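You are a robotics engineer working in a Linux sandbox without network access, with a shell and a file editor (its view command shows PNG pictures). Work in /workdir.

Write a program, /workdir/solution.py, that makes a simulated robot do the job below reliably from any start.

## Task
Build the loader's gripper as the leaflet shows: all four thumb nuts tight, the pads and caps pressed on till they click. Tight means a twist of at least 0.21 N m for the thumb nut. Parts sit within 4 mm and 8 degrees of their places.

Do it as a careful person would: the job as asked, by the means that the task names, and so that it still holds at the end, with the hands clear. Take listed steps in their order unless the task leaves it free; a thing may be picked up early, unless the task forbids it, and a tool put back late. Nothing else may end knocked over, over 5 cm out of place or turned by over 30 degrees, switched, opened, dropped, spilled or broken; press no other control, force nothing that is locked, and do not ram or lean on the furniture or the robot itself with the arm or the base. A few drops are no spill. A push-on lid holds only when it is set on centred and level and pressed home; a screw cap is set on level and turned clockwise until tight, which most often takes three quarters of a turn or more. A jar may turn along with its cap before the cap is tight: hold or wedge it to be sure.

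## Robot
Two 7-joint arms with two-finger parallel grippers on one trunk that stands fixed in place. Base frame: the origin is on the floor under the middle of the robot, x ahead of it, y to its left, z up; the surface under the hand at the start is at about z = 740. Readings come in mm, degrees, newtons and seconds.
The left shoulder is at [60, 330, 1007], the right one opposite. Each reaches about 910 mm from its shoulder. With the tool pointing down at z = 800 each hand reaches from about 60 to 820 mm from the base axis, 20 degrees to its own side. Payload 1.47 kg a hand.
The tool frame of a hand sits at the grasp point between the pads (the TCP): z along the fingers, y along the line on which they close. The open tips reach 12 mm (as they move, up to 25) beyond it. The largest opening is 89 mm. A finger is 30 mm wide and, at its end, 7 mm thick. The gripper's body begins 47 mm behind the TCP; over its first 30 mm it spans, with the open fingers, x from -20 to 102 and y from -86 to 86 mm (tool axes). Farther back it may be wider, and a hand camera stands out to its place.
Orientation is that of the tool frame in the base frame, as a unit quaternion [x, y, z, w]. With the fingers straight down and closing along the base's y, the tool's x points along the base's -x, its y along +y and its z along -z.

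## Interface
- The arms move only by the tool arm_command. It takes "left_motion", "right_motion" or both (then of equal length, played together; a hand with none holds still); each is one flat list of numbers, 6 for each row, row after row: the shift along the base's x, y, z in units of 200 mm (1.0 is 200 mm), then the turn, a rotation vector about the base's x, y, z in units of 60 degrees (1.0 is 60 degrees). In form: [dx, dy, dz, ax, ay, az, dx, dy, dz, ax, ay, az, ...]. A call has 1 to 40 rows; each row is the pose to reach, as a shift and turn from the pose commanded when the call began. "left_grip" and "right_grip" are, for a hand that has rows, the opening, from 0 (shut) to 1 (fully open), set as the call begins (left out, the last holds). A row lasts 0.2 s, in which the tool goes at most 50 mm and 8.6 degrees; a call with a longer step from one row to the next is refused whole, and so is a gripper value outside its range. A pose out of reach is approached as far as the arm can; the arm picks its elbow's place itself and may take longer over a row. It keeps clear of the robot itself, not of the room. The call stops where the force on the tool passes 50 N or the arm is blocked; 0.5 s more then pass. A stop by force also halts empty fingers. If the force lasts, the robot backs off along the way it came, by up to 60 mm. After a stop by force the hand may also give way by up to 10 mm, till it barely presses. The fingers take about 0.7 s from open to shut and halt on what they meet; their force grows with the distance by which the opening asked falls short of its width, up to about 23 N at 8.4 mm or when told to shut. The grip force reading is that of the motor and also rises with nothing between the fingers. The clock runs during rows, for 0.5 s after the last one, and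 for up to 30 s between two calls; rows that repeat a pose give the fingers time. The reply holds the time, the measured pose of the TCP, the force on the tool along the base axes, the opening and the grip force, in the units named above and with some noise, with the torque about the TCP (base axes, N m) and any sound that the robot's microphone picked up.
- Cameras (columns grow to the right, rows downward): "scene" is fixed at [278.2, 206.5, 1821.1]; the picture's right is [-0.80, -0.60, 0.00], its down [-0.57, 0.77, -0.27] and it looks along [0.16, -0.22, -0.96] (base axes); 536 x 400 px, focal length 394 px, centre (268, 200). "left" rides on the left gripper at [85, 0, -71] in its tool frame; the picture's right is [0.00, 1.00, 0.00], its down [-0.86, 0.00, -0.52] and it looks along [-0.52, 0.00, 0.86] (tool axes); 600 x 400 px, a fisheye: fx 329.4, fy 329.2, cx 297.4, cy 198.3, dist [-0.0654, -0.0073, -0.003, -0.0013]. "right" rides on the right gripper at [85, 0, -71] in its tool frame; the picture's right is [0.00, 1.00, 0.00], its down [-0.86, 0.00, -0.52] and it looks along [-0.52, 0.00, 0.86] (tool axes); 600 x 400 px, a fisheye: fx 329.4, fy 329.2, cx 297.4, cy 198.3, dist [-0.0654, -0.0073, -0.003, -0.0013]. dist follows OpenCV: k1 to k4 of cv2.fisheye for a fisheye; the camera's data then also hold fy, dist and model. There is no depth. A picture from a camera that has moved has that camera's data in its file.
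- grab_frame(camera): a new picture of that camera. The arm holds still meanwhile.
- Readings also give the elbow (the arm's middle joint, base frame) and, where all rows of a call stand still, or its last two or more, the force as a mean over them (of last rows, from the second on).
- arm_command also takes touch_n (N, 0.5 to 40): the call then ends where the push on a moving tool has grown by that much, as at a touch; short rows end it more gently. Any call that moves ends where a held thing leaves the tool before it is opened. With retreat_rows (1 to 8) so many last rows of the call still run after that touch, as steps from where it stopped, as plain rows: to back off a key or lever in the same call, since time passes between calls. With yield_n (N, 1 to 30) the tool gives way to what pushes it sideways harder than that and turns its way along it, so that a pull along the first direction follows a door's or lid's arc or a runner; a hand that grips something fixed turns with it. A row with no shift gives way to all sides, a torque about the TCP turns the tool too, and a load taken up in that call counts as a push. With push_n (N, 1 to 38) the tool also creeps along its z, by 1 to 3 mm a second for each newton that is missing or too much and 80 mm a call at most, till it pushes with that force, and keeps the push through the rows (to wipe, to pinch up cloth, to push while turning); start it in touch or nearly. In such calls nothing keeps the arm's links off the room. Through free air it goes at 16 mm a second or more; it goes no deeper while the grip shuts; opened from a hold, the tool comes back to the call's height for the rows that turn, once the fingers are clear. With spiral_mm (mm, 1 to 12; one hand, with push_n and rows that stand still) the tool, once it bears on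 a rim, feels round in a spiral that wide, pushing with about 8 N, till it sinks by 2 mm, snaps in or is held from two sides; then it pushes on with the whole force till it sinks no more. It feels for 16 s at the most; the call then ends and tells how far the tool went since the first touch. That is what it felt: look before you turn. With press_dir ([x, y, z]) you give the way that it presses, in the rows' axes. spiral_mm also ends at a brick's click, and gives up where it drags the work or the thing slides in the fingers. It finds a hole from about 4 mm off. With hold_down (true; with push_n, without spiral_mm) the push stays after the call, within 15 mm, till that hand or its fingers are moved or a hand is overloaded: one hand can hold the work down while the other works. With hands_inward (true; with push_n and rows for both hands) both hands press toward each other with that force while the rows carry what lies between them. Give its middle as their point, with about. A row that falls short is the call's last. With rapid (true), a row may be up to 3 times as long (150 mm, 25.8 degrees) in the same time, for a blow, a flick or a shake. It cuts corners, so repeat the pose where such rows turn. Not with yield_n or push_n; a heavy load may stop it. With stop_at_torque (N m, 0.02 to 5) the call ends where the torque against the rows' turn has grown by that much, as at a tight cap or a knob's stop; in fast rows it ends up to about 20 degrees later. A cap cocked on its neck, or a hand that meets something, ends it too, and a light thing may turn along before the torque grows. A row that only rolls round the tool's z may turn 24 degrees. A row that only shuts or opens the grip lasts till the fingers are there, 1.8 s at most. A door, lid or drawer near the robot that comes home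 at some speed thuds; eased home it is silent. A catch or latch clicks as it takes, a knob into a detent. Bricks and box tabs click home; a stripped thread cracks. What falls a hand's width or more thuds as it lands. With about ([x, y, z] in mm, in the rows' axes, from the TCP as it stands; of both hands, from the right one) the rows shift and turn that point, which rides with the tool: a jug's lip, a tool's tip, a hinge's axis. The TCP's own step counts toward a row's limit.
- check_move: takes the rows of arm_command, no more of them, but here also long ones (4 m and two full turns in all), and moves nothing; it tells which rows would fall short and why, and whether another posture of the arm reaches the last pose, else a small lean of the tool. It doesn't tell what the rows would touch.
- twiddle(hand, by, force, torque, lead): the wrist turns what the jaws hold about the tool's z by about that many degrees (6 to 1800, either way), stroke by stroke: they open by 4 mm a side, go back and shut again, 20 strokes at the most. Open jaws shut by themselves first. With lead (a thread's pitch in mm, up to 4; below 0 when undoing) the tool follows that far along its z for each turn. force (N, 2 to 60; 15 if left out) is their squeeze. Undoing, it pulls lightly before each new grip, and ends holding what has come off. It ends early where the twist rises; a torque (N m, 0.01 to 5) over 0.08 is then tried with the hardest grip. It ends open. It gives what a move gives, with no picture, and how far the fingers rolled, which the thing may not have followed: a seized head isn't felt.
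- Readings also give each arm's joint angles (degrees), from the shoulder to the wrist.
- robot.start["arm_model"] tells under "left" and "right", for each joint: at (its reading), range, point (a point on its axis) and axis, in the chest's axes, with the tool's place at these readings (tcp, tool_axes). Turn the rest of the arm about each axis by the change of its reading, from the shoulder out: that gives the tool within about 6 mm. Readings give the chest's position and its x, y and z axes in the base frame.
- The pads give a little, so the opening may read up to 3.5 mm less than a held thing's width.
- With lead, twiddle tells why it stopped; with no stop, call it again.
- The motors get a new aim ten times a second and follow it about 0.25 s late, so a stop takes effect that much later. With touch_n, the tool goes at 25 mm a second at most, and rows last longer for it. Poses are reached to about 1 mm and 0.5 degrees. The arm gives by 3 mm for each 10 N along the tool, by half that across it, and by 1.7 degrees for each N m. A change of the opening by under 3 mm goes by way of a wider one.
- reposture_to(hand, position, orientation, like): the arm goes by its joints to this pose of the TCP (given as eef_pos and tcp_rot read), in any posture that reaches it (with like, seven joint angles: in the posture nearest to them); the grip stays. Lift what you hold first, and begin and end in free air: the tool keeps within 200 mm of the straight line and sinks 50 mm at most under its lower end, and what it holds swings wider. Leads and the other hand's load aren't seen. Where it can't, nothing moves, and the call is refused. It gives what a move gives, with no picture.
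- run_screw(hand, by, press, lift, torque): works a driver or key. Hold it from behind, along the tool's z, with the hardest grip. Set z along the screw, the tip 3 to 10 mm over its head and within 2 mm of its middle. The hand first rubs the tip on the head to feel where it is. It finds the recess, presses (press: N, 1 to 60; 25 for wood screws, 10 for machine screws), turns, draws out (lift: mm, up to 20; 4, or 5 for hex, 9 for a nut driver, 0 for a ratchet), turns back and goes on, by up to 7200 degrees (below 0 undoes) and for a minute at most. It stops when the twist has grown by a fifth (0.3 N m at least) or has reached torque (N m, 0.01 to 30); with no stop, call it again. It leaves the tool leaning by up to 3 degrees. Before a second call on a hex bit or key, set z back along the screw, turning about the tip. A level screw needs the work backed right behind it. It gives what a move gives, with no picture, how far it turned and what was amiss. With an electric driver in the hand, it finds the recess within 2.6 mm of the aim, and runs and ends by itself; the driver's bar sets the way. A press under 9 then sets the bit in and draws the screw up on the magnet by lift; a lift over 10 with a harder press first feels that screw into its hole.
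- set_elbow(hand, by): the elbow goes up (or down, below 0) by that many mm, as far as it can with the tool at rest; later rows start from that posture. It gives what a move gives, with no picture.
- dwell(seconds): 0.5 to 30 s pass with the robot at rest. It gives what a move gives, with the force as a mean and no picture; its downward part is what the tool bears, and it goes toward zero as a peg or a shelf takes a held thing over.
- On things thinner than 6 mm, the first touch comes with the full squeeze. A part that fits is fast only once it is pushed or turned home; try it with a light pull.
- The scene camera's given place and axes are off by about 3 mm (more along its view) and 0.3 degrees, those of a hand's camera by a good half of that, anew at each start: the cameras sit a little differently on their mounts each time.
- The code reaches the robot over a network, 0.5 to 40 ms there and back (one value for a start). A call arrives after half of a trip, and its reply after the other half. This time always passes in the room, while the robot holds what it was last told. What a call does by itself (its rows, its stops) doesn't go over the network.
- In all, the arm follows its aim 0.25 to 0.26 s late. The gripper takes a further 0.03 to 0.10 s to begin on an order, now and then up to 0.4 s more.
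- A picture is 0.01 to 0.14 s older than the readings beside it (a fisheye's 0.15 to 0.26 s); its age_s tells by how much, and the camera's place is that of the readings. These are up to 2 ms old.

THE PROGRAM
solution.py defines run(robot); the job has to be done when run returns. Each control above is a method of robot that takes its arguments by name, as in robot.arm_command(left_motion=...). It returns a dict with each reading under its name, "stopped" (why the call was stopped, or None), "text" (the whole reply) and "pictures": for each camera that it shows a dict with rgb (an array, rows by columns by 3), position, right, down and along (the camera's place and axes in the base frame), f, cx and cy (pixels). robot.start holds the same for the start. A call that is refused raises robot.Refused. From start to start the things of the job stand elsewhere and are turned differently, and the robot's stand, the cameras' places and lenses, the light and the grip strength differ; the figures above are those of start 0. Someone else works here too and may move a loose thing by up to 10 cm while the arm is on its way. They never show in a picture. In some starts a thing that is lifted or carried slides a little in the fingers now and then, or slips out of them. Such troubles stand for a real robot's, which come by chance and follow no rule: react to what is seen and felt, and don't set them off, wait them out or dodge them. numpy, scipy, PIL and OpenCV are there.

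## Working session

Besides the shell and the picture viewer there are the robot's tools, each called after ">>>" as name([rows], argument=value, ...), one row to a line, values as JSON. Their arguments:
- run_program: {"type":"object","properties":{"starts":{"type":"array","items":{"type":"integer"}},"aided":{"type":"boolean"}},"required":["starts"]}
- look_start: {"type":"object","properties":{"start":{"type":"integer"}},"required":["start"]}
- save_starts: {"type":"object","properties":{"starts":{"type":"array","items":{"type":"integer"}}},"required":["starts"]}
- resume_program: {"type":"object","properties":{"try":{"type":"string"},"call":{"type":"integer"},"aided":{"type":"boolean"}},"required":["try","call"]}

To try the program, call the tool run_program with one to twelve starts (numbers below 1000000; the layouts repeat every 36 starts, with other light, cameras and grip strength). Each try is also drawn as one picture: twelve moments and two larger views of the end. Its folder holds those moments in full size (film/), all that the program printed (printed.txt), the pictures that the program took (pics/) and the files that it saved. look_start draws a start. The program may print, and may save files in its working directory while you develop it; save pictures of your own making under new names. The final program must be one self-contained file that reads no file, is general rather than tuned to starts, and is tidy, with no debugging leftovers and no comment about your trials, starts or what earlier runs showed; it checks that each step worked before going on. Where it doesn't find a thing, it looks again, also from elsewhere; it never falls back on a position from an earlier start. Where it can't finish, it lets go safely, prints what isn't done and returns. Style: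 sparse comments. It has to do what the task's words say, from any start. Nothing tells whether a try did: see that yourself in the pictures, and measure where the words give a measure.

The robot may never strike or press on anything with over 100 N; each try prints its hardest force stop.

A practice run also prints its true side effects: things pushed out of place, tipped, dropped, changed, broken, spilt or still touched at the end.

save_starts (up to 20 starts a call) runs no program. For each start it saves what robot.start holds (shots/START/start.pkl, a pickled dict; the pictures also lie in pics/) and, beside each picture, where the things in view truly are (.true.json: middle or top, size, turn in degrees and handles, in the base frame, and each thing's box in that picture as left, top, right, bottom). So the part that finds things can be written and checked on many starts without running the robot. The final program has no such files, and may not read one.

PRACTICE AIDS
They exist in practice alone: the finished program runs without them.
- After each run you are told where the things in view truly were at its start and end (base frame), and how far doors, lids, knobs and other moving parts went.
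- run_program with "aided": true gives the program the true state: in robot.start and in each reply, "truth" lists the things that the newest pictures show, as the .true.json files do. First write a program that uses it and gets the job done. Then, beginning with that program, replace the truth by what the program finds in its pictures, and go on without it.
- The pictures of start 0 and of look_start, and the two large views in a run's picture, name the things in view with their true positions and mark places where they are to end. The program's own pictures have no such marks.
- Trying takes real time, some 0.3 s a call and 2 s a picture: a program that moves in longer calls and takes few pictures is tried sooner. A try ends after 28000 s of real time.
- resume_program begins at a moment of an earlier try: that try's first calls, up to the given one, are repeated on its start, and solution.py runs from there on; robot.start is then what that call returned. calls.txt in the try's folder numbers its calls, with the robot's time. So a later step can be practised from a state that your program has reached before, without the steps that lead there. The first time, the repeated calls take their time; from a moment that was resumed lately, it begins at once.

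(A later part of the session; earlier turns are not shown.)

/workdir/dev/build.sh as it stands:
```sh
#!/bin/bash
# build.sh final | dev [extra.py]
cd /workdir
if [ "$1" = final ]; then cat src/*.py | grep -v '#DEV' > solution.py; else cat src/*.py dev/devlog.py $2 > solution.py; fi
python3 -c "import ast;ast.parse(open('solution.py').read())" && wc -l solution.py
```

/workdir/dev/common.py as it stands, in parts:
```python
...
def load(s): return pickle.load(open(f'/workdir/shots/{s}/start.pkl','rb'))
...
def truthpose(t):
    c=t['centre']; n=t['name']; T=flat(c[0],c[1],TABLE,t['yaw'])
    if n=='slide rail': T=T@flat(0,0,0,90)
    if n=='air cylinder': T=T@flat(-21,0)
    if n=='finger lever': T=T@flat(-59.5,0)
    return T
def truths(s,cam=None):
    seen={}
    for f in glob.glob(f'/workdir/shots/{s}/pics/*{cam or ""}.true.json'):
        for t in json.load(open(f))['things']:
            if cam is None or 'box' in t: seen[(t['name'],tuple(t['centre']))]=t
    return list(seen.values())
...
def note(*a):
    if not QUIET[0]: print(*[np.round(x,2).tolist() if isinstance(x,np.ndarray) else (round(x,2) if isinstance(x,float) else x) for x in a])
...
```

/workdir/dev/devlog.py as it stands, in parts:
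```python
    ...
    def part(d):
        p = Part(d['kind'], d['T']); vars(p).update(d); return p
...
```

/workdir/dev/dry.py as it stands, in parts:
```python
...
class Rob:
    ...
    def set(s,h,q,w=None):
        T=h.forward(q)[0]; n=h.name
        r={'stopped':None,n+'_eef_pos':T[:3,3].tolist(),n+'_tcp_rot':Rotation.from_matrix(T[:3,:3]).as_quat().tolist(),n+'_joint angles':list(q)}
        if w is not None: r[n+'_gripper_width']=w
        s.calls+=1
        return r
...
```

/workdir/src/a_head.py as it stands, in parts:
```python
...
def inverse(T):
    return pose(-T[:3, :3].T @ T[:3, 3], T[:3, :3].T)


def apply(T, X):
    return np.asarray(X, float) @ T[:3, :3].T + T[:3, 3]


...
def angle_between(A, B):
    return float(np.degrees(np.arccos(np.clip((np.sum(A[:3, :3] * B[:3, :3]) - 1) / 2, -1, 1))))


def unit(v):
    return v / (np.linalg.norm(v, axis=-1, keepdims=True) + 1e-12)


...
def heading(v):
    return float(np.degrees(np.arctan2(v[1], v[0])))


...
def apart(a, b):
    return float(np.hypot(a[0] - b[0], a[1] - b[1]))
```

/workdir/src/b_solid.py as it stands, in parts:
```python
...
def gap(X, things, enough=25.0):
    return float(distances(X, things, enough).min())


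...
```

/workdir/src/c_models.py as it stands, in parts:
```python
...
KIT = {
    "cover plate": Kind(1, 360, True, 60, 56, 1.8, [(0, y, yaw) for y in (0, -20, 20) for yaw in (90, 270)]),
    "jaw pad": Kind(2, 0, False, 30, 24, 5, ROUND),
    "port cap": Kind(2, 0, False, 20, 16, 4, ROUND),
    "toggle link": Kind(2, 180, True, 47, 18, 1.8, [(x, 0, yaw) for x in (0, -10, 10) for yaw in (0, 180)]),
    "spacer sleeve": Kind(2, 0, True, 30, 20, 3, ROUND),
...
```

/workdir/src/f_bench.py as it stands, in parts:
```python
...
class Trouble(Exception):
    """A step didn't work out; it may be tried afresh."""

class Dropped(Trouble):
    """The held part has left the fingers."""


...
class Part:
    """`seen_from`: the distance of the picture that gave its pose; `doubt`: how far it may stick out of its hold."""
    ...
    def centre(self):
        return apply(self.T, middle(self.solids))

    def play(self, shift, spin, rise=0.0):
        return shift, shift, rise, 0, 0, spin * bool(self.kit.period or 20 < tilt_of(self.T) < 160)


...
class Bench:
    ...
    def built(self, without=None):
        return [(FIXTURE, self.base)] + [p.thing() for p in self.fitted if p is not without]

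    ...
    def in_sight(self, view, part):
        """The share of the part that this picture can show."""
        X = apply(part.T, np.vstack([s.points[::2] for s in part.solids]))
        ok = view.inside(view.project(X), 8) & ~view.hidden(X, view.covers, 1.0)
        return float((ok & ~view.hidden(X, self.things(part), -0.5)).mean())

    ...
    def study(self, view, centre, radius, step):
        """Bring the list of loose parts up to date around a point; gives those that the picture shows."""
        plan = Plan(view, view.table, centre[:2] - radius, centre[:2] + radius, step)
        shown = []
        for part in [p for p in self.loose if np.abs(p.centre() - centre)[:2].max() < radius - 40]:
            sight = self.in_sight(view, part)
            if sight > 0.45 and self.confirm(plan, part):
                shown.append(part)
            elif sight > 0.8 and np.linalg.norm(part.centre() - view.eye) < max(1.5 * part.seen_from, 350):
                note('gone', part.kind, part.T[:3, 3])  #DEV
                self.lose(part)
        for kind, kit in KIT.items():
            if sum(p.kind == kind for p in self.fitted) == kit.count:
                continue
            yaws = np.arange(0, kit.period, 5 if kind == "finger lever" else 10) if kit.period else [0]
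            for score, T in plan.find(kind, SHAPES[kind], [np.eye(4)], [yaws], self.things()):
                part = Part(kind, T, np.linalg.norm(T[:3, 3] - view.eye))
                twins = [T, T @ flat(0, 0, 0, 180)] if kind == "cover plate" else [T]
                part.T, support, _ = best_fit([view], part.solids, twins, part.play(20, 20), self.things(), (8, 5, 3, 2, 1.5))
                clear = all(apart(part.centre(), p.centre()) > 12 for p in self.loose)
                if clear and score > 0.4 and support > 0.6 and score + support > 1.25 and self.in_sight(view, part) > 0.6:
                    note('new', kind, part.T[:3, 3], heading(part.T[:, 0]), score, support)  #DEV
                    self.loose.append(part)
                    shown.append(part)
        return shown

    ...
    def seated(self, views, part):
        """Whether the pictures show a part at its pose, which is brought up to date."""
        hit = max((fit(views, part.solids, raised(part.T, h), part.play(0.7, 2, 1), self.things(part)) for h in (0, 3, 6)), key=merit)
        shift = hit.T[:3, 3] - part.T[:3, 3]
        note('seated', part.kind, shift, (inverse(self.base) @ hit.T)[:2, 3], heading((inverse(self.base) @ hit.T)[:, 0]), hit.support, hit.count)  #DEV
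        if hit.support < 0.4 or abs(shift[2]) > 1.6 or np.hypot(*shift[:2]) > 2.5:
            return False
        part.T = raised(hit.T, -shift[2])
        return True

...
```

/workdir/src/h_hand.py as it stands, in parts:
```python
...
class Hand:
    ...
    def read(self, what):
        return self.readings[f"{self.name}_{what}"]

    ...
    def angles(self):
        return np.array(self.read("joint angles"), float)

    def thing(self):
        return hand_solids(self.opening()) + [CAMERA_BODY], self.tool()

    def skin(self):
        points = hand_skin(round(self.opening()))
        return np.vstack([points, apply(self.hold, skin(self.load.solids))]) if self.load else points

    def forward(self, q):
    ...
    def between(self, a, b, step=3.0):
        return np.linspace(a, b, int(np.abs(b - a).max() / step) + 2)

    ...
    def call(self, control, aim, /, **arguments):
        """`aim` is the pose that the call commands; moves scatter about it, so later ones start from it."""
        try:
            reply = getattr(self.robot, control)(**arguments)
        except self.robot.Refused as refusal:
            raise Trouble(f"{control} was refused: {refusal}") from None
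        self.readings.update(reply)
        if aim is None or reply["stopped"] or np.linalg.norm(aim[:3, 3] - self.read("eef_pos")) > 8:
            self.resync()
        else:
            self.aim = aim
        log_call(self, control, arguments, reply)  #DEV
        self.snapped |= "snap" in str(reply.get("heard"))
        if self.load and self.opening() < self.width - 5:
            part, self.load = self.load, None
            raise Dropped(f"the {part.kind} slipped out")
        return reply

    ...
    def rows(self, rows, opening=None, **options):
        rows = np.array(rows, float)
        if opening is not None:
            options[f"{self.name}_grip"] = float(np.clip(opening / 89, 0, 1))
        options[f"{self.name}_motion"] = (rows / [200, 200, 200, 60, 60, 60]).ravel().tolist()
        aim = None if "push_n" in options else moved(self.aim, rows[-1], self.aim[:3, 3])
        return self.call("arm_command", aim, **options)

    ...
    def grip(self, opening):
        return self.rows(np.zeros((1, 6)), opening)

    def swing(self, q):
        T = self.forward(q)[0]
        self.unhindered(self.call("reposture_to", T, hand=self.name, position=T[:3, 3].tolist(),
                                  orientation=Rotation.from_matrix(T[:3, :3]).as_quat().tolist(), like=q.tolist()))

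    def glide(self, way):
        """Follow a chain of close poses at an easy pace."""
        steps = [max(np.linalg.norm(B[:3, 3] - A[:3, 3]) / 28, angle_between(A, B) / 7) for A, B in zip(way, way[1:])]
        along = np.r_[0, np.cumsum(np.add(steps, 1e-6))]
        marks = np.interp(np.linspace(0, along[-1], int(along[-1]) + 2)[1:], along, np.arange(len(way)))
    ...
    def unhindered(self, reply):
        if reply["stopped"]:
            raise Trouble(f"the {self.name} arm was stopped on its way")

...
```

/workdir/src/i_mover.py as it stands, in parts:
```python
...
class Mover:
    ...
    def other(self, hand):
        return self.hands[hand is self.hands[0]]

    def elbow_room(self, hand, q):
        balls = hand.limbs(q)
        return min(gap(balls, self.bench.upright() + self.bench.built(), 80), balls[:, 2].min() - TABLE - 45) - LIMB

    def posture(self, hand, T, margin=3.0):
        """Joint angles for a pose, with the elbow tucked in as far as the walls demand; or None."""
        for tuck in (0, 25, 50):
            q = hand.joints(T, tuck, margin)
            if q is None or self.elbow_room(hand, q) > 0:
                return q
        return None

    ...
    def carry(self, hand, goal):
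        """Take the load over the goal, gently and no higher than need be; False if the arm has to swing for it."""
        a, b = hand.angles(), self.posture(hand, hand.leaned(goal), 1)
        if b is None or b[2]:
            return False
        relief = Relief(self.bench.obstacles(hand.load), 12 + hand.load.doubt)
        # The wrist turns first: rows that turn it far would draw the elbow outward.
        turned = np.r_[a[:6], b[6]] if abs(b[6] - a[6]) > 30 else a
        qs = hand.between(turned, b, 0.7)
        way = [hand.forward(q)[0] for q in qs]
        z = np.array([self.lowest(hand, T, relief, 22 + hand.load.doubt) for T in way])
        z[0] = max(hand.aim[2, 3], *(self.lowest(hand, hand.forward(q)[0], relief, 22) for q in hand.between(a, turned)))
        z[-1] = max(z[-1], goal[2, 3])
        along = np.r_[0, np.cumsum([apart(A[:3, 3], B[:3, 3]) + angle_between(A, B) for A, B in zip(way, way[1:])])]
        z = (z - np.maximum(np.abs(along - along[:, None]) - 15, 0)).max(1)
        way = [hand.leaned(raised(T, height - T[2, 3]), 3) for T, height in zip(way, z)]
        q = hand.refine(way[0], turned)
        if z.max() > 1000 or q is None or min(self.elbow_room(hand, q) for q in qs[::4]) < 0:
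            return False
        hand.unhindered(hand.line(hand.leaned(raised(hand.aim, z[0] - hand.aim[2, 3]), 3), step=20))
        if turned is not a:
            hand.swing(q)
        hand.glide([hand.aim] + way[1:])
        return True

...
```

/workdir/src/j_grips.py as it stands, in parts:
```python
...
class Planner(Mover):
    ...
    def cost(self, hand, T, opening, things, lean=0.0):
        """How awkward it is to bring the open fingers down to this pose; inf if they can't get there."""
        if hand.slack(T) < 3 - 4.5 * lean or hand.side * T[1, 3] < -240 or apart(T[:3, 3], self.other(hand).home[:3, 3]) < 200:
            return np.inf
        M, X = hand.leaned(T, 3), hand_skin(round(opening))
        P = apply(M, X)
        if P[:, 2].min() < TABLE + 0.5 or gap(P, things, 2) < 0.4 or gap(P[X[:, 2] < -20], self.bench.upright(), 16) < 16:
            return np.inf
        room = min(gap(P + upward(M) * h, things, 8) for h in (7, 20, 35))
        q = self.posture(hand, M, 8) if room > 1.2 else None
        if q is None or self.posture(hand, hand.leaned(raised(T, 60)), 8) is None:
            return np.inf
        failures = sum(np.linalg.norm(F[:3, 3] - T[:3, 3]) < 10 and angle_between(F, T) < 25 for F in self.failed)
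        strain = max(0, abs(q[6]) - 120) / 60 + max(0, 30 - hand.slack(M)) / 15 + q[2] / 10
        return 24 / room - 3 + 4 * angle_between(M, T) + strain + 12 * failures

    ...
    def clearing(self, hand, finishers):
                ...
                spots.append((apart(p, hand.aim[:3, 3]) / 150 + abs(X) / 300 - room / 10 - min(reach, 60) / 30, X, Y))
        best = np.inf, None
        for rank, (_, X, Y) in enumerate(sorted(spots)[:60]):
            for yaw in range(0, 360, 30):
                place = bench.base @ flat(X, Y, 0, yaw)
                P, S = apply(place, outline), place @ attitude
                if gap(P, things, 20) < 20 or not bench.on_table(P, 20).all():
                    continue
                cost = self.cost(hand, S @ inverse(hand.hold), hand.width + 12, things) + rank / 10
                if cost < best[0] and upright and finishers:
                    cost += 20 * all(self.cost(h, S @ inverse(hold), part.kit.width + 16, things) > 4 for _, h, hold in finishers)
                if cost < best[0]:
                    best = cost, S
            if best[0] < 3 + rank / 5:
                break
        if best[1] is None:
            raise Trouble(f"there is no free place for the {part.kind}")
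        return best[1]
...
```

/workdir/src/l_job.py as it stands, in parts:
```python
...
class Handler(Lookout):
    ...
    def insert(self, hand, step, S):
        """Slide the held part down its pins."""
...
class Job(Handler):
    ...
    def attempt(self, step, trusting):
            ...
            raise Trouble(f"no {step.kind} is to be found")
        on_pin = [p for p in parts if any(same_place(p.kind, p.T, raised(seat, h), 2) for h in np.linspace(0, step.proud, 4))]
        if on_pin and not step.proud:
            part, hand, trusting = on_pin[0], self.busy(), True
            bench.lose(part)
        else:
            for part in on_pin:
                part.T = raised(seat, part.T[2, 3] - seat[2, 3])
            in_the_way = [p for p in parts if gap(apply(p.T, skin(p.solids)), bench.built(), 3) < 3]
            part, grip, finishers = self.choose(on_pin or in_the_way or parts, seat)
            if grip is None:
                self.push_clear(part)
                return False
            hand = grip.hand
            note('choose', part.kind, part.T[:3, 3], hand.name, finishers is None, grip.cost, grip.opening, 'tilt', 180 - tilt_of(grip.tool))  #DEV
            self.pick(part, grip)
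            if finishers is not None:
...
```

View /workdir/shots/4/pics/000_scene.png

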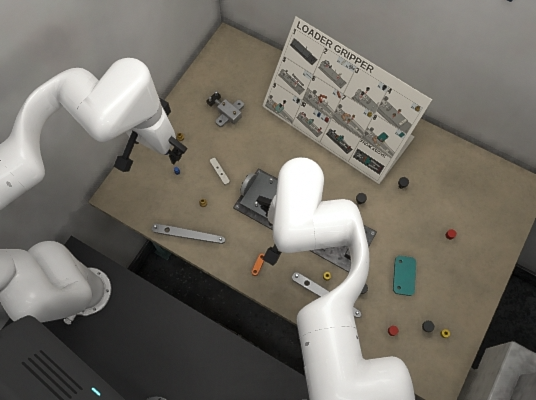

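```bash
cd /workdir; python3 - <<'EOF'
def edit(f,*pairs):
    s=open('src/'+f).read()
    for a,b in zip(pairs[::2],pairs[1::2]):
        assert s.count(a)==1,(f,a,s.count(a))
        s=s.replace(a,b)
    open('src/'+f,'w').write(s)
edit('f_bench.py','''class Dropped(Trouble):''','''class Refusal(Trouble):
    """The robot wouldn't take a call."""


class Dropped(Trouble):''',
'''                clear = all(apart(part.centre(), p.centre()) > 12 for p in self.loose)
                if clear and score > 0.4 and support > 0.6 and score + support > 1.25 and self.in_sight(view, part) > 0.6:
                    note('new', kind, part.T[:3, 3], heading(part.T[:, 0]), score, support)  #DEV
                    self.loose.append(part)
                    shown.append(part)
''','''                rivals = [p for p in self.loose if part.overlaps(p)]
                if any(p in shown or p.seen_from < part.seen_from for p in rivals):
                    continue
                if score > 0.4 and support > 0.6 and score + support > 1.25 and self.in_sight(view, part) > 0.6:
                    note('new', kind, part.T[:3, 3], heading(part.T[:, 0]), score, support, len(rivals))  #DEV
                    self.loose = [p for p in self.loose if p not in rivals] + [part]
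                    shown.append(part)
''',
'''    def play(self, shift''','''    def clearance(self, things):
        return gap(apply(self.T, skin(self.solids)), things)

    def overlaps(self, other):
        return apart(self.centre(), other.centre()) < 12 or self.clearance([other.thing()]) < -2

    def play(self, shift''',
"hit.support < 0.4 or abs(shift[2]) > 1.6 or","hit.support < 0.5 or abs(shift[2]) > 2 or")
edit('l_job.py',"if gap(apply(p.T, skin(p.solids)), bench.built(), 3) < 3]","if p.clearance(bench.built()) < 3]")
edit('h_hand.py','raise Trouble(f"{control} was refused','raise Refusal(f"{control} was refused',
'''        self.unhindered(self.call("reposture_to", T, hand=self.name, position=T[:3, 3].tolist(),
                                  orientation=Rotation.from_matrix(T[:3, :3]).as_quat().tolist(), like=q.tolist()))
''','''        try:
            self.unhindered(self.call("reposture_to", T, hand=self.name, position=T[:3, 3].tolist(),
                                      orientation=Rotation.from_matrix(T[:3, :3]).as_quat().tolist(), like=q.tolist()))
        except Refusal:
            note('REFUSED', self.angles(), q)  #DEV
            self.glide([self.aim] + [self.forward(step)[0] for step in self.between(self.angles(), q)[1:]])
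''')
edit('i_mover.py',"for tuck in (0, 25, 50):","for tuck in (0, 25, -25, 50, -50):",
'''            if q is None or self.elbow_room(hand, q) > 0:
                return q
        return None''','''            if q is None and not tuck:
                break
            if q is not None and self.elbow_room(hand, q) > 0:
                return q
        return None''',
"if b is None or b[2]:","if b is None or b[2] or abs(a[2]) > 12:")
edit('j_grips.py',"+ q[2] / 10","+ abs(q[2]) / 10",
'''                cost = self.cost(hand, S @ inverse(hand.hold), hand.width + 12, things) + rank / 10
''','''                T = S @ inverse(hand.hold)
                cost = self.cost(hand, T, hand.width + 12, things) + rank / 10 + angle_between(T, hand.aim) / 90
''')
EOF
cat > dev/edit.py <<'EOF'
def edit(f,*pairs):
    s=open('/workdir/src/'+f).read()
    for a,b in zip(pairs[::2],pairs[1::2]):
        assert s.count(a)==1,(f,a,s.count(a))
        s=s.replace(a,b)
    open('/workdir/src/'+f,'w').write(s)
EOF
cat > dev/inject.py <<'EOF'


DROPS = 2
_glide, _run2 = Hand.glide, run
PLAN = dict(n=0)
def glide(hand, way):
    if hand.load:
        PLAN['n'] += 1
        if PLAN['n'] in PLAN['at'] and len(way) > 3:
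            cut = int(PLAN['rng'].uniform(0, 1) * (len(way) - 1)) + 1
            if cut > 1: _glide(hand, way[:cut])
            d = unit(way[min(cut + 2, len(way) - 1)][:3, 3] - hand.aim[:3, 3]) * 20
            note('INJECT', hand.load.kind, (hand.aim @ hand.hold)[:3, 3])
            hand.rows([np.r_[d, 0, 0, 0], np.r_[d, 0, 0, 0]], hand.width + 10)
            hand.grip(0)
    _glide(hand, way)
Hand.glide = glide
def run(robot):
    PLAN['rng'] = np.random.default_rng(int(abs(robot.start['left_eef_pos'][0] * robot.start['right_eef_pos'][1])) + SEED)
    PLAN['at'] = set(PLAN['rng'].choice(np.arange(1, 22), DROPS, replace=False).tolist())
    note('PLAN', PLAN['at'])
    _run2(robot)
SEED = 0
EOF
python3 - <<'EOF'
import pickle,sys
sys.path.insert(0,'/workdir/dev')
from common import *
for s in range(20):
    F,Lf,L=pickle.load(open(f'/tmp/bench{s}.pkl','rb')); P=[]
    for x in L:
        p=Part(*x)
        if not any(p.overlaps(q) for q in P): P.append(p)
    for t in truths(s):
        if t['name'] in KIT and not any(q.kind==t['name'] and apart(q.centre(),t['centre'])<40 for q in P): P.append(Part(t['name'],truthpose(t))); print(s,'added',t['name'])
    pickle.dump((F,Lf,[(p.kind,p.T) for p in P]),open(f'/tmp/bench{s}.pkl','wb')); print(s,len(P),end='; ')
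EOF
cd dev; export OMP_NUM_THREADS=1 OPENBLAS_NUM_THREADS=1; (timeout 500 python3 dry.py 8 4 > /tmp/d0.txt 2>&1 &); timeout 500 python3 dry.py 9 3 | cut -c1-500; sleep 30; cat /tmp/d0.txt | cut -c1-500
```

```text
0 19; 1 20; 2 19; 3 20; 4 19; 5 19; 6 20; 7 19; 8 19; 9 added port cap
9 19; 10 19; 11 20; 12 20; 13 added spacer sleeve
13 added port cap
13 19; 14 20; 15 19; 16 19; 17 19; 18 19; 19 19; The gripper is built.
9 [628.  23.] 184s calls 388 rows 801 ['air cylinder:l8deg [785. 189.]->[718. 463.]', 'thumb nut:r0deg [ 642. -418.]->[498. -17.]', 'toggle link:l15deg [751.  50.]->[468.  23.]', 'swing spacer sleeve', 'thumb nut:r8deg [ 759. -128.]->[ 707. -257.]', 'port cap:l0deg [710. 150.]->[468.  23.]']
The gripper is built.
3 [526.  26.] 138s calls 328 rows 649 ['swing thumb nut']
The gripper is built.
8 [472.  73.] 245s calls 371 rows 722 ['swing thumb nut', 'thumb nut:r0deg [ 523. -413.]->[ 492. -167.]', 'finger lever:l8deg [248. 284.]->[282. 374.]', 'thumb nut:r8deg [ 273. -228.]->[ 282. -207.]', 'thumb nut:r15deg [ 464. -423.]->[ 372. -367.]']
```

```bash
cd /workdir; cat /tmp/d0.txt | tail -1 | cut -c1-400; pkill -f dry.py; dev/build.sh dev dev/inject.py; (nohup sh -c 'for i in 1 2 3 4 5 6; do sleep 300; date; uptime; ps aux --sort=-%cpu | head -4 | cut -c1-150; done' > /tmp/mon.txt 2>&1 &)
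```

```text
4 [522. -76.] 126s calls 320 rows 651 []
2067 solution.py
```

>>> run_program(starts=[14,18,19,5,9,13,10,1,3,11,6,4])

```text
start 14: the program ran to its end; ended at 2188 s after 679 calls; force stops 0; side effects: none; picture: runs/018_start14/film.png
truly, at the start (base frame, mm): air cylinder middle [661.0, 392.0, 761.0], turned -109.0 degrees; slide rail middle [445.0, -122.0, 745.0], turned 5.0 degrees; flanged bush middle [468.0, 34.0, 751.0], turned 32.0 degrees; finger lever middle [645.0, 226.0, 755.0], turned 175.0 degrees; toggle link middle [508.0, -342.0, 746.0], turned -110.0 degrees; spacer sleeve middle [780.0, -218.0, 749.0], turned -94.0 degrees; flanged bush middle [796.0, 211.0, 751.0], turned 148.0 degrees; finger lever middle [485.0, -149.0, 755.0], turned -90.0 degrees; toggle link middle [616.0, -432.0, 746.0], turned -177.0 degrees; spacer sleeve middle [599.0, -491.0, 749.0], turned -23.0 degrees; cover plate middle [801.0, -31.0, 745.0], turned -177.0 degrees; jaw pad middle [469.0, -448.0, 751.0], turned 38.0 degrees; port cap middle [568.0, -92.0, 753.0], turned -123.0 degrees; jaw pad middle [765.0, -287.0, 751.0], turned 85.0 degrees; port cap middle [555.0, 389.0, 753.0], turned -18.0 degrees; thumb nut middle [684.0, -333.0, 758.0], turned 85.0 degrees
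truly, at the end (base frame, mm): air cylinder middle [675.0, 89.0, 793.0], turned -90.0 degrees; slide rail middle [676.0, -99.0, 777.0], turned 90.0 degrees; finger lever middle [645.0, -84.0, 797.0], turned -85.0 degrees; toggle link middle [701.0, 26.0, 800.0], turned -55.0 degrees; finger lever middle [707.0, -84.0, 797.0], turned -95.0 degrees; toggle link middle [651.0, 25.0, 800.0], turned -126.0 degrees; cover plate middle [676.0, -11.0, 817.0], turned -90.0 degrees; jaw pad middle [699.0, -174.0, 805.0], turned 93.0 degrees; port cap middle [675.0, 132.0, 817.0], turned -63.0 degrees; jaw pad middle [652.0, -175.0, 805.0], turned 90.0 degrees; port cap middle [675.0, 88.0, 817.0], turned -47.0 degrees; thumb nut middle [635.0, 110.0, 802.0], turned -69.0 degrees; thumb nut middle [639.0, -25.0, 840.0], turned 124.0 degrees; thumb nut middle [715.0, 110.0, 802.0], turned -22.0 degrees; thumb nut middle [711.0, -25.0, 840.0], turned -74.0 degrees
The gripper is built.

start 18: the program ran to its end; ended at 2429 s after 765 calls; force stops 0; side effects: none; picture: runs/018_start18/film.png
truly, at the start (base frame, mm): air cylinder middle [631.0, 409.0, 761.0], turned -117.0 degrees; slide rail middle [562.0, -21.0, 745.0], turned -32.0 degrees; flanged bush middle [765.0, 221.0, 751.0], turned -160.0 degrees; finger lever middle [540.0, 151.0, 755.0], turned 73.0 degrees; toggle link middle [706.0, -330.0, 746.0], turned -99.0 degrees; spacer sleeve middle [503.0, -408.0, 749.0], turned 53.0 degrees; flanged bush middle [828.0, 32.0, 751.0], turned 7.0 degrees; finger lever middle [488.0, -210.0, 755.0], turned -77.0 degrees; toggle link middle [787.0, -169.0, 746.0], turned -47.0 degrees; spacer sleeve middle [573.0, -220.0, 749.0],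 turned 97.0 degrees; cover plate middle [808.0, -362.0, 745.0], turned 56.0 degrees; jaw pad middle [623.0, -420.0, 751.0], turned -133.0 degrees; port cap middle [446.0, 299.0, 753.0], turned -49.0 degrees; jaw pad middle [611.0, -352.0, 751.0], turned 30.0 degrees; port cap middle [463.0, -6.0, 753.0], turned 34.0 degrees; thumb nut middle [583.0, -271.0, 758.0], turned -14.0 degrees
truly, at the end (base frame, mm): air cylinder middle [676.0, 89.0, 793.0], turned -90.0 degrees; slide rail middle [676.0, -100.0, 777.0], turned -90.0 degrees; finger lever middle [644.0, -84.0, 797.0], turned -85.0 degrees; toggle link middle [703.0, 26.0, 800.0], turned -54.0 degrees; spacer sleeve middle [503.0, -408.0, 749.0], turned 53.0 degrees; finger lever middle [706.0, -84.0, 797.0], turned -96.0 degrees; toggle link middle [605.0, 341.0, 749.0], turned 19.0 degrees; spacer sleeve middle [573.0, -220.0, 749.0], turned 97.0 degrees; cover plate middle [808.0, -362.0, 745.0], turned 56.0 degrees; jaw pad middle [623.0, -420.0, 751.0], turned -133.0 degrees; port cap middle [446.0, 299.0, 753.0], turned -49.0 degrees; jaw pad middle [611.0, -352.0, 751.0], turned 30.0 degrees; port cap middle [463.0, -6.0, 753.0], turned 34.0 degrees; thumb nut middle [635.0, 110.0, 802.0], turned -9.0 degrees; thumb nut middle [715.0, 110.0, 802.0], turned -106.0 degrees; thumb nut middle [773.0, -253.0, 758.0], turned -39.0 degrees
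Stopped: the toggle link can't be fitted: the toggle link isn't where it was.
Not fitted: toggle link, spacer sleeve, spacer sleeve, cover plate, thumb nut, thumb nut, port cap, port cap, jaw pad, jaw pad

start 19: the program ran to its end; ended at 2524 s after 771 calls; force stops 0; side effects: none; picture: runs/018_start19/film.png
truly, at the start (base frame, mm): air cylinder middle [592.0, 360.0, 761.0], turned -6.0 degrees; slide rail middle [578.0, 521.0, 745.0], turned 16.0 degrees; flanged bush middle [599.0, 260.0, 751.0], turned 174.0 degrees; finger lever middle [429.0, 159.0, 755.0], turned -96.0 degrees; toggle link middle [549.0, -289.0, 746.0], turned -107.0 degrees; spacer sleeve middle [631.0, -431.0, 749.0], turned -142.0 degrees; flanged bush middle [492.0, 306.0, 751.0], turned 55.0 degrees; finger lever middle [506.0, 29.0, 755.0], turned 89.0 degrees; toggle link middle [730.0, 140.0, 746.0], turned 91.0 degrees; spacer sleeve middle [766.0, -222.0, 749.0], turned -7.0 degrees; cover plate middle [886.0, -288.0, 745.0], turned -20.0 degrees; jaw pad middle [707.0, 44.0, 751.0], turned 140.0 degrees; port cap middle [482.0, 206.0, 753.0], turned 66.0 degrees; jaw pad middle [418.0, -232.0, 751.0], turned -73.0 degrees; port cap middle [715.0, 295.0, 753.0], turned 162.0 degrees; thumb nut middle [475.0, -445.0, 758.0], turned 15.0 degrees
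truly, at the end (base frame, mm): air cylinder middle [625.0, 139.0, 793.0], turned -90.0 degrees; slide rail middle [626.0, -49.0, 777.0], turned 90.0 degrees; flanged bush middle [589.0, 25.0, 783.0], turned 115.0 degrees; finger lever middle [656.0, -35.0, 797.0], turned -95.0 degrees; toggle link middle [651.0, 74.0, 800.0], turned -54.0 degrees; spacer sleeve middle [661.0, 26.0, 803.0], turned 54.0 degrees; flanged bush middle [662.0, 25.0, 783.0], turned 142.0 degrees; finger lever middle [595.0, -33.0, 797.0], turned -85.0 degrees; toggle link middle [599.0, 75.0, 800.0], turned 55.0 degrees; spacer sleeve middle [590.0, 25.0, 803.0], turned 30.0 degrees; cover plate middle [626.0, 39.0, 817.0], turned -90.0 degrees; jaw pad middle [603.0, -124.0, 805.0], turned 52.0 degrees; port cap middle [625.0, 182.0, 817.0], turned -104.0 degrees; jaw pad middle [647.0, -125.0, 805.0], turned -79.0 degrees; port cap middle [625.0, 138.0, 817.0], turned 148.0 degrees; thumb nut middle [585.0, 160.0, 802.0], turned -49.0 degrees
The gripper is built.

start 5: the program ran to its end; ended at 2120 s after 633 calls; force stops 0; side effects: none; picture: runs/018_start5/film.png
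truly, at the start (base frame, mm): air cylinder middle [676.0, 327.0, 761.0], turned 103.0 degrees; slide rail middle [508.0, -17.0, 745.0], turned 45.0 degrees; flanged bush middle [615.0, 174.0, 751.0], turned 7.0 degrees; finger lever middle [436.0, 62.0, 755.0], turned -90.0 degrees; toggle link middle [542.0, 224.0, 746.0], turned 148.0 degrees; spacer sleeve middle [719.0, -260.0, 749.0], turned -33.0 degrees; flanged bush middle [435.0, 211.0, 751.0], turned -118.0 degrees; finger lever middle [471.0, -262.0, 755.0], turned -110.0 degrees; toggle link middle [463.0, -110.0, 746.0], turned -84.0 degrees; spacer sleeve middle [855.0, -422.0, 749.0], turned -117.0 degrees; cover plate middle [801.0, -265.0, 745.0], turned -1.0 degrees; jaw pad middle [404.0, -115.0, 751.0], turned 14.0 degrees; port cap middle [505.0, 67.0, 753.0], turned -168.0 degrees; jaw pad middle [438.0, -472.0, 751.0], turned 124.0 degrees; port cap middle [468.0, 285.0, 753.0], turned -84.0 degrees; thumb nut middle [623.0, -415.0, 758.0], turned -56.0 degrees
truly, at the end (base frame, mm): air cylinder middle [625.0, 38.0, 793.0], turned -90.0 degrees; slide rail middle [625.0, -149.0, 777.0], turned -92.0 degrees; finger lever middle [594.0, -136.0, 797.0], turned -85.0 degrees; toggle link middle [599.0, -26.0, 800.0], turned -124.0 degrees; flanged bush middle [589.0, -76.0, 783.0], turned -10.0 degrees; finger lever middle [655.0, -135.0, 797.0], turned -95.0 degrees; toggle link middle [652.0, -25.0, 800.0], turned 126.0 degrees; spacer sleeve middle [589.0, -75.0, 803.0], turned -72.0 degrees; cover plate middle [625.0, -61.0, 817.0], turned -90.0 degrees; jaw pad middle [602.0, -226.0, 805.0], turned -11.0 degrees; port cap middle [625.0, 81.0, 817.0], turned -108.0 degrees; jaw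 pad middle [647.0, -225.0, 805.0], turned 29.0 degrees; port cap middle [625.0, 37.0, 817.0], turned 99.0 degrees; thumb nut middle [661.0, -75.0, 840.0], turned 42.0 degrees; thumb nut middle [665.0, 60.0, 802.0], turned -170.0 degrees; thumb nut middle [589.0, -75.0, 840.0], turned -63.0 degrees
The gripper is built.

start 9: the program ran to its end; ended at 2214 s after 691 calls; force stops 0; side effects: none; picture: runs/018_start9/film.png
truly, at the start (base frame, mm): air cylinder middle [805.0, 194.0, 761.0], turned 8.0 degrees; slide rail middle [519.0, 162.0, 745.0], turned -169.0 degrees; flanged bush middle [508.0, 421.0, 751.0], turned 180.0 degrees; finger lever middle [431.0, 176.0, 755.0], turned 70.0 degrees; toggle link middle [748.0, 52.0, 746.0], turned 26.0 degrees; spacer sleeve middle [674.0, -358.0, 749.0], turned 110.0 degrees; flanged bush middle [641.0, 376.0, 751.0], turned -150.0 degrees; finger lever middle [421.0, -90.0, 755.0], turned -96.0 degrees; toggle link middle [514.0, -135.0, 746.0], turned -102.0 degrees; spacer sleeve middle [535.0, -486.0, 749.0], turned 175.0 degrees; cover plate middle [661.0, -245.0, 745.0], turned 105.0 degrees; jaw pad middle [547.0, -215.0, 751.0], turned 45.0 degrees; port cap middle [760.0, 320.0, 753.0], turned 57.0 degrees; jaw pad middle [487.0, -207.0, 751.0], turned 64.0 degrees; port cap middle [710.0, 150.0, 753.0], turned -173.0 degrees; thumb nut middle [642.0, -413.0, 758.0], turned -138.0 degrees
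truly, at the end (base frame, mm): air cylinder middle [626.0, 139.0, 793.0], turned -90.0 degrees; slide rail middle [626.0, -49.0, 777.0], turned -90.0 degrees; finger lever middle [656.0, -35.0, 797.0], turned -95.0 degrees; toggle link middle [600.0, 75.0, 800.0], turned -126.0 degrees; spacer sleeve middle [661.0, 25.0, 803.0], turned 140.0 degrees; flanged bush middle [589.0, 25.0, 783.0], turned 169.0 degrees; finger lever middle [595.0, -34.0, 797.0], turned -85.0 degrees; toggle link middle [652.0, 75.0, 800.0], turned -55.0 degrees; spacer sleeve middle [589.0, 26.0, 803.0], turned 174.0 degrees; cover plate middle [625.0, 39.0, 817.0], turned -90.0 degrees; jaw pad middle [648.0, -125.0, 805.0], turned 55.0 degrees; port cap middle [626.0, 138.0, 817.0], turned 57.0 degrees; jaw pad middle [603.0, -124.0, 805.0], turned 55.0 degrees; port cap middle [626.0, 182.0, 817.0], turned 50.0 degrees; thumb nut middle [665.0, 160.0, 802.0], turned 114.0 degrees; thumb nut middle [661.0, 25.0, 840.0], turned 94.0 degrees
The gripper is built.

start 13: the program ran to its end; ended at 92 s after 29 calls; force stops 0; side effects: none; picture: runs/018_start13/film.png
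truly, at the start (base frame, mm): air cylinder middle [345.0, 252.0, 761.0], turned -12.0 degrees; slide rail middle [648.0, 181.0, 745.0], turned -84.0 degrees; flanged bush middle [656.0, -51.0, 751.0], turned 164.0 degrees; finger lever middle [382.0, 146.0, 755.0], turned 7.0 degrees; toggle link middle [388.0, -27.0, 746.0], turned 68.0 degrees; spacer sleeve middle [642.0, -412.0, 749.0], turned -165.0 degrees; flanged bush middle [350.0, 373.0, 751.0], turned -168.0 degrees; finger lever middle [399.0, -188.0, 755.0], turned 60.0 degrees; toggle link middle [723.0, -412.0, 746.0], turned -9.0 degrees; spacer sleeve middle [327.0, -537.0, 749.0], turned -29.0 degrees; cover plate middle [480.0, -390.0, 745.0], turned 165.0 degrees; jaw pad middle [325.0, -352.0, 751.0], turned 11.0 degrees; port cap middle [298.0, -123.0, 753.0], turned 111.0 degrees; jaw pad middle [291.0, -300.0, 751.0], turned 4.0 degrees; port cap middle [447.0, 314.0, 753.0], turned 54.0 degrees; thumb nut middle [636.0, -331.0, 758.0], turned 9.0 degrees
truly, at the end (base frame, mm): air cylinder middle [345.0, 252.0, 761.0], turned -12.0 degrees; slide rail middle [648.0, 181.0, 745.0], turned -84.0 degrees; flanged bush middle [656.0, -51.0, 751.0], turned 164.0 degrees; finger lever middle [382.0, 146.0, 755.0], turned 7.0 degrees; toggle link middle [388.0, -27.0, 746.0], turned 68.0 degrees; spacer sleeve middle [642.0, -412.0, 749.0], turned -165.0 degrees; flanged bush middle [350.0, 373.0, 751.0], turned -168.0 degrees; finger lever middle [399.0, -188.0, 755.0], turned 60.0 degrees; toggle link middle [723.0, -412.0, 746.0], turned -9.0 degrees; spacer sleeve middle [327.0, -537.0, 749.0], turned -29.0 degrees; cover plate middle [480.0, -390.0, 745.0], turned 165.0 degrees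; jaw pad middle [325.0, -352.0, 751.0], turned 11.0 degrees; port cap middle [298.0, -123.0, 753.0], turned 111.0 degrees; jaw pad middle [291.0, -300.0, 751.0], turned 4.0 degrees; port cap middle [447.0, 314.0, 753.0], turned 54.0 degrees; thumb nut middle [636.0, -331.0, 758.0], turned 9.0 degrees
Nothing is fitted: the right arm has no free way.

start 10: the program ran to its end; ended at 2242 s after 708 calls; force stops 0; side effects: none; picture: runs/018_start10/film.png
truly, at the start (base frame, mm): air cylinder middle [711.0, 266.0, 761.0], turned -48.0 degrees; slide rail middle [571.0, 359.0, 745.0], turned -30.0 degrees; flanged bush middle [513.0, 262.0, 751.0], turned -87.0 degrees; finger lever middle [375.0, 123.0, 755.0], turned -87.0 degrees; toggle link middle [442.0, 101.0, 746.0], turned 112.0 degrees; spacer sleeve middle [489.0, -423.0, 749.0], turned -66.0 degrees; flanged bush middle [664.0, 372.0, 751.0], turned -143.0 degrees; finger lever middle [385.0, -150.0, 755.0], turned -90.0 degrees; toggle link middle [391.0, -320.0, 746.0], turned -92.0 degrees; spacer sleeve middle [427.0, -523.0, 749.0], turned 139.0 degrees; cover plate middle [710.0, -104.0, 745.0], turned -14.0 degrees; jaw pad middle [435.0, 10.0, 751.0], turned -73.0 degrees; port cap middle [345.0, 360.0, 753.0], turned 88.0 degrees; jaw pad middle [595.0, -271.0, 751.0], turned -41.0 degrees; port cap middle [446.0, 303.0, 753.0], turned -113.0 degrees; thumb nut middle [547.0, -453.0, 758.0], turned 36.0 degrees
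truly, at the end (base frame, mm): air cylinder middle [576.0, 88.0, 793.0], turned -90.0 degrees; slide rail middle [574.0, -99.0, 777.0], turned -90.0 degrees; flanged bush middle [539.0, -25.0, 783.0], turned -117.0 degrees; finger lever middle [606.0, -85.0, 797.0], turned -95.0 degrees; toggle link middle [550.0, 23.0, 800.0], turned 54.0 degrees; spacer sleeve middle [539.0, -26.0, 803.0], turned 180.0 degrees; flanged bush middle [611.0, -26.0, 783.0], turned 168.0 degrees; finger lever middle [544.0, -85.0, 797.0], turned -85.0 degrees; toggle link middle [600.0, 24.0, 800.0], turned 125.0 degrees; spacer sleeve middle [612.0, -25.0, 803.0], turned -26.0 degrees; cover plate middle [575.0, -11.0, 817.0], turned -90.0 degrees; jaw pad middle [551.0, -175.0, 805.0], turned -134.0 degrees; port cap middle [576.0, 87.0, 817.0], turned 58.0 degrees; jaw pad middle [599.0, -175.0, 805.0], turned -31.0 degrees; port cap middle [576.0, 131.0, 817.0], turned 97.0 degrees; thumb nut middle [535.0, 110.0, 802.0], turned 119.0 degrees
The gripper is built.

start 1: the program ran to its end; ended at 2000 s after 587 calls; force stops 0; side effects: none; picture: runs/018_start1/film.png
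truly, at the start (base frame, mm): air cylinder middle [612.0, 331.0, 761.0], turned 86.0 degrees; slide rail middle [522.0, 286.0, 745.0], turned -171.0 degrees; flanged bush middle [420.0, 371.0, 751.0], turned -43.0 degrees; finger lever middle [418.0, 125.0, 755.0], turned -90.0 degrees; toggle link middle [706.0, -178.0, 746.0], turned -14.0 degrees; spacer sleeve middle [441.0, -280.0, 749.0], turned 143.0 degrees; flanged bush middle [496.0, 179.0, 751.0], turned 88.0 degrees; finger lever middle [370.0, -172.0, 755.0], turned 95.0 degrees; toggle link middle [449.0, -75.0, 746.0], turned 121.0 degrees; spacer sleeve middle [449.0, -226.0, 749.0], turned 81.0 degrees; cover plate middle [644.0, -384.0, 745.0], turned 114.0 degrees; jaw pad middle [733.0, -106.0, 751.0], turned -24.0 degrees; port cap middle [459.0, 9.0, 753.0], turned -37.0 degrees; jaw pad middle [484.0, -172.0, 751.0], turned 138.0 degrees; port cap middle [374.0, 104.0, 753.0], turned 11.0 degrees; thumb nut middle [748.0, -485.0, 758.0], turned 160.0 degrees
truly, at the end (base frame, mm): air cylinder middle [576.0, 88.0, 793.0], turned -90.0 degrees; slide rail middle [575.0, -100.0, 777.0], turned -90.0 degrees; flanged bush middle [539.0, -25.0, 783.0], turned 77.0 degrees; finger lever middle [607.0, -85.0, 797.0], turned -95.0 degrees; toggle link middle [602.0, 24.0, 800.0], turned 125.0 degrees; spacer sleeve middle [612.0, -25.0, 803.0], turned -37.0 degrees; flanged bush middle [611.0, -25.0, 783.0], turned 14.0 degrees; finger lever middle [544.0, -85.0, 797.0], turned -86.0 degrees; toggle link middle [549.0, 25.0, 800.0], turned -125.0 degrees; spacer sleeve middle [540.0, -25.0, 803.0], turned 110.0 degrees; cover plate middle [575.0, -12.0, 817.0], turned -90.0 degrees; jaw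 pad middle [551.0, -175.0, 805.0], turned -35.0 degrees; port cap middle [576.0, 87.0, 817.0], turned 172.0 degrees; jaw pad middle [599.0, -175.0, 805.0], turned -145.0 degrees; port cap middle [576.0, 131.0, 817.0], turned 101.0 degrees; thumb nut middle [539.0, -25.0, 840.0], turned 105.0 degrees
The gripper is built.

start 3: the program ran to its end; ended at 3452 s after 800 calls; force stops 0; side effects: none; picture: runs/018_start3/film.png
truly, at the start (base frame, mm): air cylinder middle [664.0, 443.0, 761.0], turned 19.0 degrees; slide rail middle [395.0, -49.0, 745.0], turned 142.0 degrees; flanged bush middle [493.0, 412.0, 751.0], turned -99.0 degrees; finger lever middle [388.0, 200.0, 755.0], turned 65.0 degrees; toggle link middle [362.0, -173.0, 746.0], turned 65.0 degrees; spacer sleeve middle [345.0, -284.0, 749.0], turned -153.0 degrees; flanged bush middle [380.0, 364.0, 751.0], turned 11.0 degrees; finger lever middle [297.0, -101.0, 755.0], turned -92.0 degrees; toggle link middle [616.0, -353.0, 746.0], turned -141.0 degrees; spacer sleeve middle [397.0, -320.0, 749.0], turned -92.0 degrees; cover plate middle [633.0, -242.0, 745.0], turned -72.0 degrees; jaw pad middle [422.0, -407.0, 751.0], turned 128.0 degrees; port cap middle [704.0, 241.0, 753.0], turned 85.0 degrees; jaw pad middle [529.0, -391.0, 751.0], turned -118.0 degrees; port cap middle [634.0, 168.0, 753.0], turned -45.0 degrees; thumb nut middle [298.0, -294.0, 758.0], turned 172.0 degrees
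truly, at the end (base frame, mm): air cylinder middle [526.0, 139.0, 793.0], turned -90.0 degrees; slide rail middle [525.0, -49.0, 777.0], turned 90.0 degrees; flanged bush middle [561.0, 24.0, 783.0], turned -144.0 degrees; finger lever middle [556.0, -35.0, 797.0], turned -95.0 degrees; toggle link middle [499.0, 74.0, 800.0], turned 54.0 degrees; spacer sleeve middle [489.0, 25.0, 803.0], turned 147.0 degrees; flanged bush middle [489.0, 25.0, 783.0], turned -35.0 degrees; finger lever middle [494.0, -35.0, 797.0], turned -85.0 degrees; toggle link middle [551.0, 75.0, 800.0], turned 125.0 degrees; spacer sleeve middle [561.0, 25.0, 803.0], turned 88.0 degrees; cover plate middle [525.0, 39.0, 817.0], turned -90.0 degrees; jaw pad middle [422.0, -407.0, 751.0], turned 128.0 degrees; port cap middle [704.0, 241.0, 753.0], turned 85.0 degrees; jaw pad middle [529.0, -391.0, 751.0], turned -118.0 degrees; port cap middle [634.0, 168.0, 753.0], turned -45.0 degrees; thumb nut middle [182.0, 56.0, 58.0], turned -162.0 degrees
Stopped: the thumb nut can't be fitted: no thumb nut is to be found.
Not fitted: thumb nut, port cap, port cap, jaw pad, jaw pad

start 11: the program ran to its end; ended at 2331 s after 715 calls; force stops 0; side effects: none; picture: runs/018_start11/film.png
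truly, at the start (base frame, mm): air cylinder middle [435.0, 404.0, 761.0], turned 77.0 degrees; slide rail middle [671.0, 292.0, 745.0], turned -96.0 degrees; flanged bush middle [547.0, 252.0, 751.0], turned 61.0 degrees; finger lever middle [391.0, 169.0, 755.0], turned -87.0 degrees; toggle link middle [497.0, -219.0, 746.0], turned -47.0 degrees; spacer sleeve middle [447.0, -45.0, 749.0], turned -28.0 degrees; flanged bush middle [703.0, 226.0, 751.0], turned -154.0 degrees; finger lever middle [399.0, -189.0, 755.0], turned 112.0 degrees; toggle link middle [384.0, -358.0, 746.0], turned -127.0 degrees; spacer sleeve middle [807.0, -333.0, 749.0], turned 143.0 degrees; cover plate middle [552.0, -308.0, 745.0], turned 100.0 degrees; jaw pad middle [707.0, 4.0, 751.0], turned -118.0 degrees; port cap middle [687.0, 155.0, 753.0], turned -173.0 degrees; jaw pad middle [397.0, -528.0, 751.0], turned -157.0 degrees; port cap middle [474.0, 205.0, 753.0], turned -16.0 degrees; thumb nut middle [605.0, -420.0, 758.0], turned -88.0 degrees
truly, at the end (base frame, mm): air cylinder middle [575.0, 89.0, 793.0], turned -90.0 degrees; slide rail middle [575.0, -100.0, 777.0], turned -90.0 degrees; flanged bush middle [611.0, -26.0, 783.0], turned 31.0 degrees; finger lever middle [606.0, -85.0, 797.0], turned -95.0 degrees; toggle link middle [548.0, 25.0, 800.0], turned 55.0 degrees; spacer sleeve middle [611.0, -26.0, 803.0], turned -44.0 degrees; flanged bush middle [539.0, -25.0, 783.0], turned 172.0 degrees; finger lever middle [543.0, -84.0, 797.0], turned -85.0 degrees; toggle link middle [601.0, 24.0, 800.0], turned 125.0 degrees; spacer sleeve middle [540.0, -25.0, 803.0], turned -9.0 degrees; cover plate middle [575.0, -12.0, 817.0], turned -90.0 degrees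; jaw pad middle [551.0, -175.0, 805.0], turned -143.0 degrees; port cap middle [575.0, 132.0, 817.0], turned 22.0 degrees; jaw pad middle [598.0, -176.0, 805.0], turned 108.0 degrees; port cap middle [575.0, 88.0, 817.0], turned -16.0 degrees; thumb nut middle [535.0, 110.0, 802.0], turned 157.0 degrees
The gripper is built.

start 6: the program ran to its end; ended at 2183 s after 666 calls; force stops 0; side effects: none; picture: runs/018_start6/film.png
truly, at the start (base frame, mm): air cylinder middle [731.0, 305.0, 761.0], turned 123.0 degrees; slide rail middle [478.0, 41.0, 745.0], turned -169.0 degrees; flanged bush middle [531.0, 447.0, 751.0], turned -93.0 degrees; finger lever middle [463.0, 174.0, 755.0], turned -146.0 degrees; toggle link middle [495.0, -78.0, 746.0], turned -14.0 degrees; spacer sleeve middle [661.0, -307.0, 749.0], turned -134.0 degrees; flanged bush middle [503.0, 298.0, 751.0], turned 124.0 degrees; finger lever middle [426.0, -89.0, 755.0], turned 93.0 degrees; toggle link middle [514.0, -465.0, 746.0], turned -158.0 degrees; spacer sleeve middle [672.0, -258.0, 749.0], turned 48.0 degrees; cover plate middle [817.0, -404.0, 745.0], turned -67.0 degrees; jaw pad middle [775.0, -33.0, 751.0], turned -73.0 degrees; port cap middle [767.0, 147.0, 753.0], turned 137.0 degrees; jaw pad middle [767.0, -248.0, 751.0], turned -154.0 degrees; port cap middle [634.0, 448.0, 753.0], turned 170.0 degrees; thumb nut middle [836.0, -210.0, 758.0], turned 58.0 degrees
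truly, at the end (base frame, mm): air cylinder middle [625.0, 139.0, 793.0], turned -90.0 degrees; slide rail middle [626.0, -49.0, 777.0], turned 90.0 degrees; finger lever middle [656.0, -35.0, 797.0], turned -95.0 degrees; toggle link middle [599.0, 76.0, 800.0], turned 54.0 degrees; flanged bush middle [589.0, 25.0, 783.0], turned 94.0 degrees; finger lever middle [593.0, -33.0, 797.0], turned -86.0 degrees; toggle link middle [651.0, 75.0, 800.0], turned 125.0 degrees; spacer sleeve middle [590.0, 25.0, 803.0], turned 79.0 degrees; cover plate middle [626.0, 39.0, 817.0], turned -90.0 degrees; jaw pad middle [600.0, -124.0, 805.0], turned 66.0 degrees; port cap middle [625.0, 182.0, 817.0], turned -28.0 degrees; jaw pad middle [649.0, -125.0, 805.0], turned -144.0 degrees; port cap middle [625.0, 138.0, 817.0], turned 140.0 degrees; thumb nut middle [661.0, 25.0, 840.0], turned -180.0 degrees; thumb nut middle [585.0, 160.0, 802.0], turned -146.0 degrees; thumb nut middle [665.0, 160.0, 802.0], turned -63.0 degrees
The gripper is built.

start 4: the program ran to its end; ended at 2336 s after 755 calls; force stops 0; side effects: none; picture: runs/018_start4/film.png
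truly, at the start (base frame, mm): air cylinder middle [711.0, 305.0, 761.0], turned 78.0 degrees; slide rail middle [531.0, 210.0, 745.0], turned -28.0 degrees; flanged bush middle [426.0, 199.0, 751.0], turned 46.0 degrees; finger lever middle [328.0, 184.0, 755.0], turned -70.0 degrees; toggle link middle [663.0, 0.0, 746.0], turned 167.0 degrees; spacer sleeve middle [415.0, -200.0, 749.0], turned -51.0 degrees; flanged bush middle [566.0, 369.0, 751.0], turned -86.0 degrees; finger lever middle [370.0, -222.0, 755.0], turned -92.0 degrees; toggle link middle [351.0, -26.0, 746.0], turned -174.0 degrees; spacer sleeve middle [436.0, -532.0, 749.0], turned -38.0 degrees; cover plate middle [522.0, -378.0, 745.0], turned 112.0 degrees; jaw pad middle [374.0, -414.0, 751.0], turned -177.0 degrees; port cap middle [505.0, 378.0, 753.0], turned -154.0 degrees; jaw pad middle [688.0, -438.0, 751.0], turned -25.0 degrees; port cap middle [469.0, 315.0, 753.0], turned 132.0 degrees; thumb nut middle [425.0, -484.0, 758.0], turned -80.0 degrees
truly, at the end (base frame, mm): air cylinder middle [525.0, 38.0, 793.0], turned -90.0 degrees; slide rail middle [525.0, -150.0, 777.0], turned 90.0 degrees; finger lever middle [494.0, -135.0, 797.0], turned -85.0 degrees; toggle link middle [551.0, -26.0, 800.0], turned 126.0 degrees; spacer sleeve middle [488.0, -75.0, 803.0], turned 129.0 degrees; flanged bush middle [561.0, -75.0, 783.0], turned -132.0 degrees; finger lever middle [556.0, -135.0, 797.0], turned -95.0 degrees; toggle link middle [500.0, -26.0, 800.0], turned 55.0 degrees; spacer sleeve middle [561.0, -75.0, 803.0], turned 7.0 degrees; cover plate middle [524.0, -61.0, 817.0], turned -90.0 degrees; jaw pad middle [502.0, -226.0, 805.0], turned 109.0 degrees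; port cap middle [525.0, 37.0, 817.0], turned 176.0 degrees; jaw pad middle [548.0, -225.0, 805.0], turned 60.0 degrees; port cap middle [526.0, 81.0, 817.0], turned -18.0 degrees; thumb nut middle [565.0, 60.0, 802.0], turned 165.0 degrees; thumb nut middle [485.0, 60.0, 802.0], turned -28.0 degrees
The gripper is built.
```

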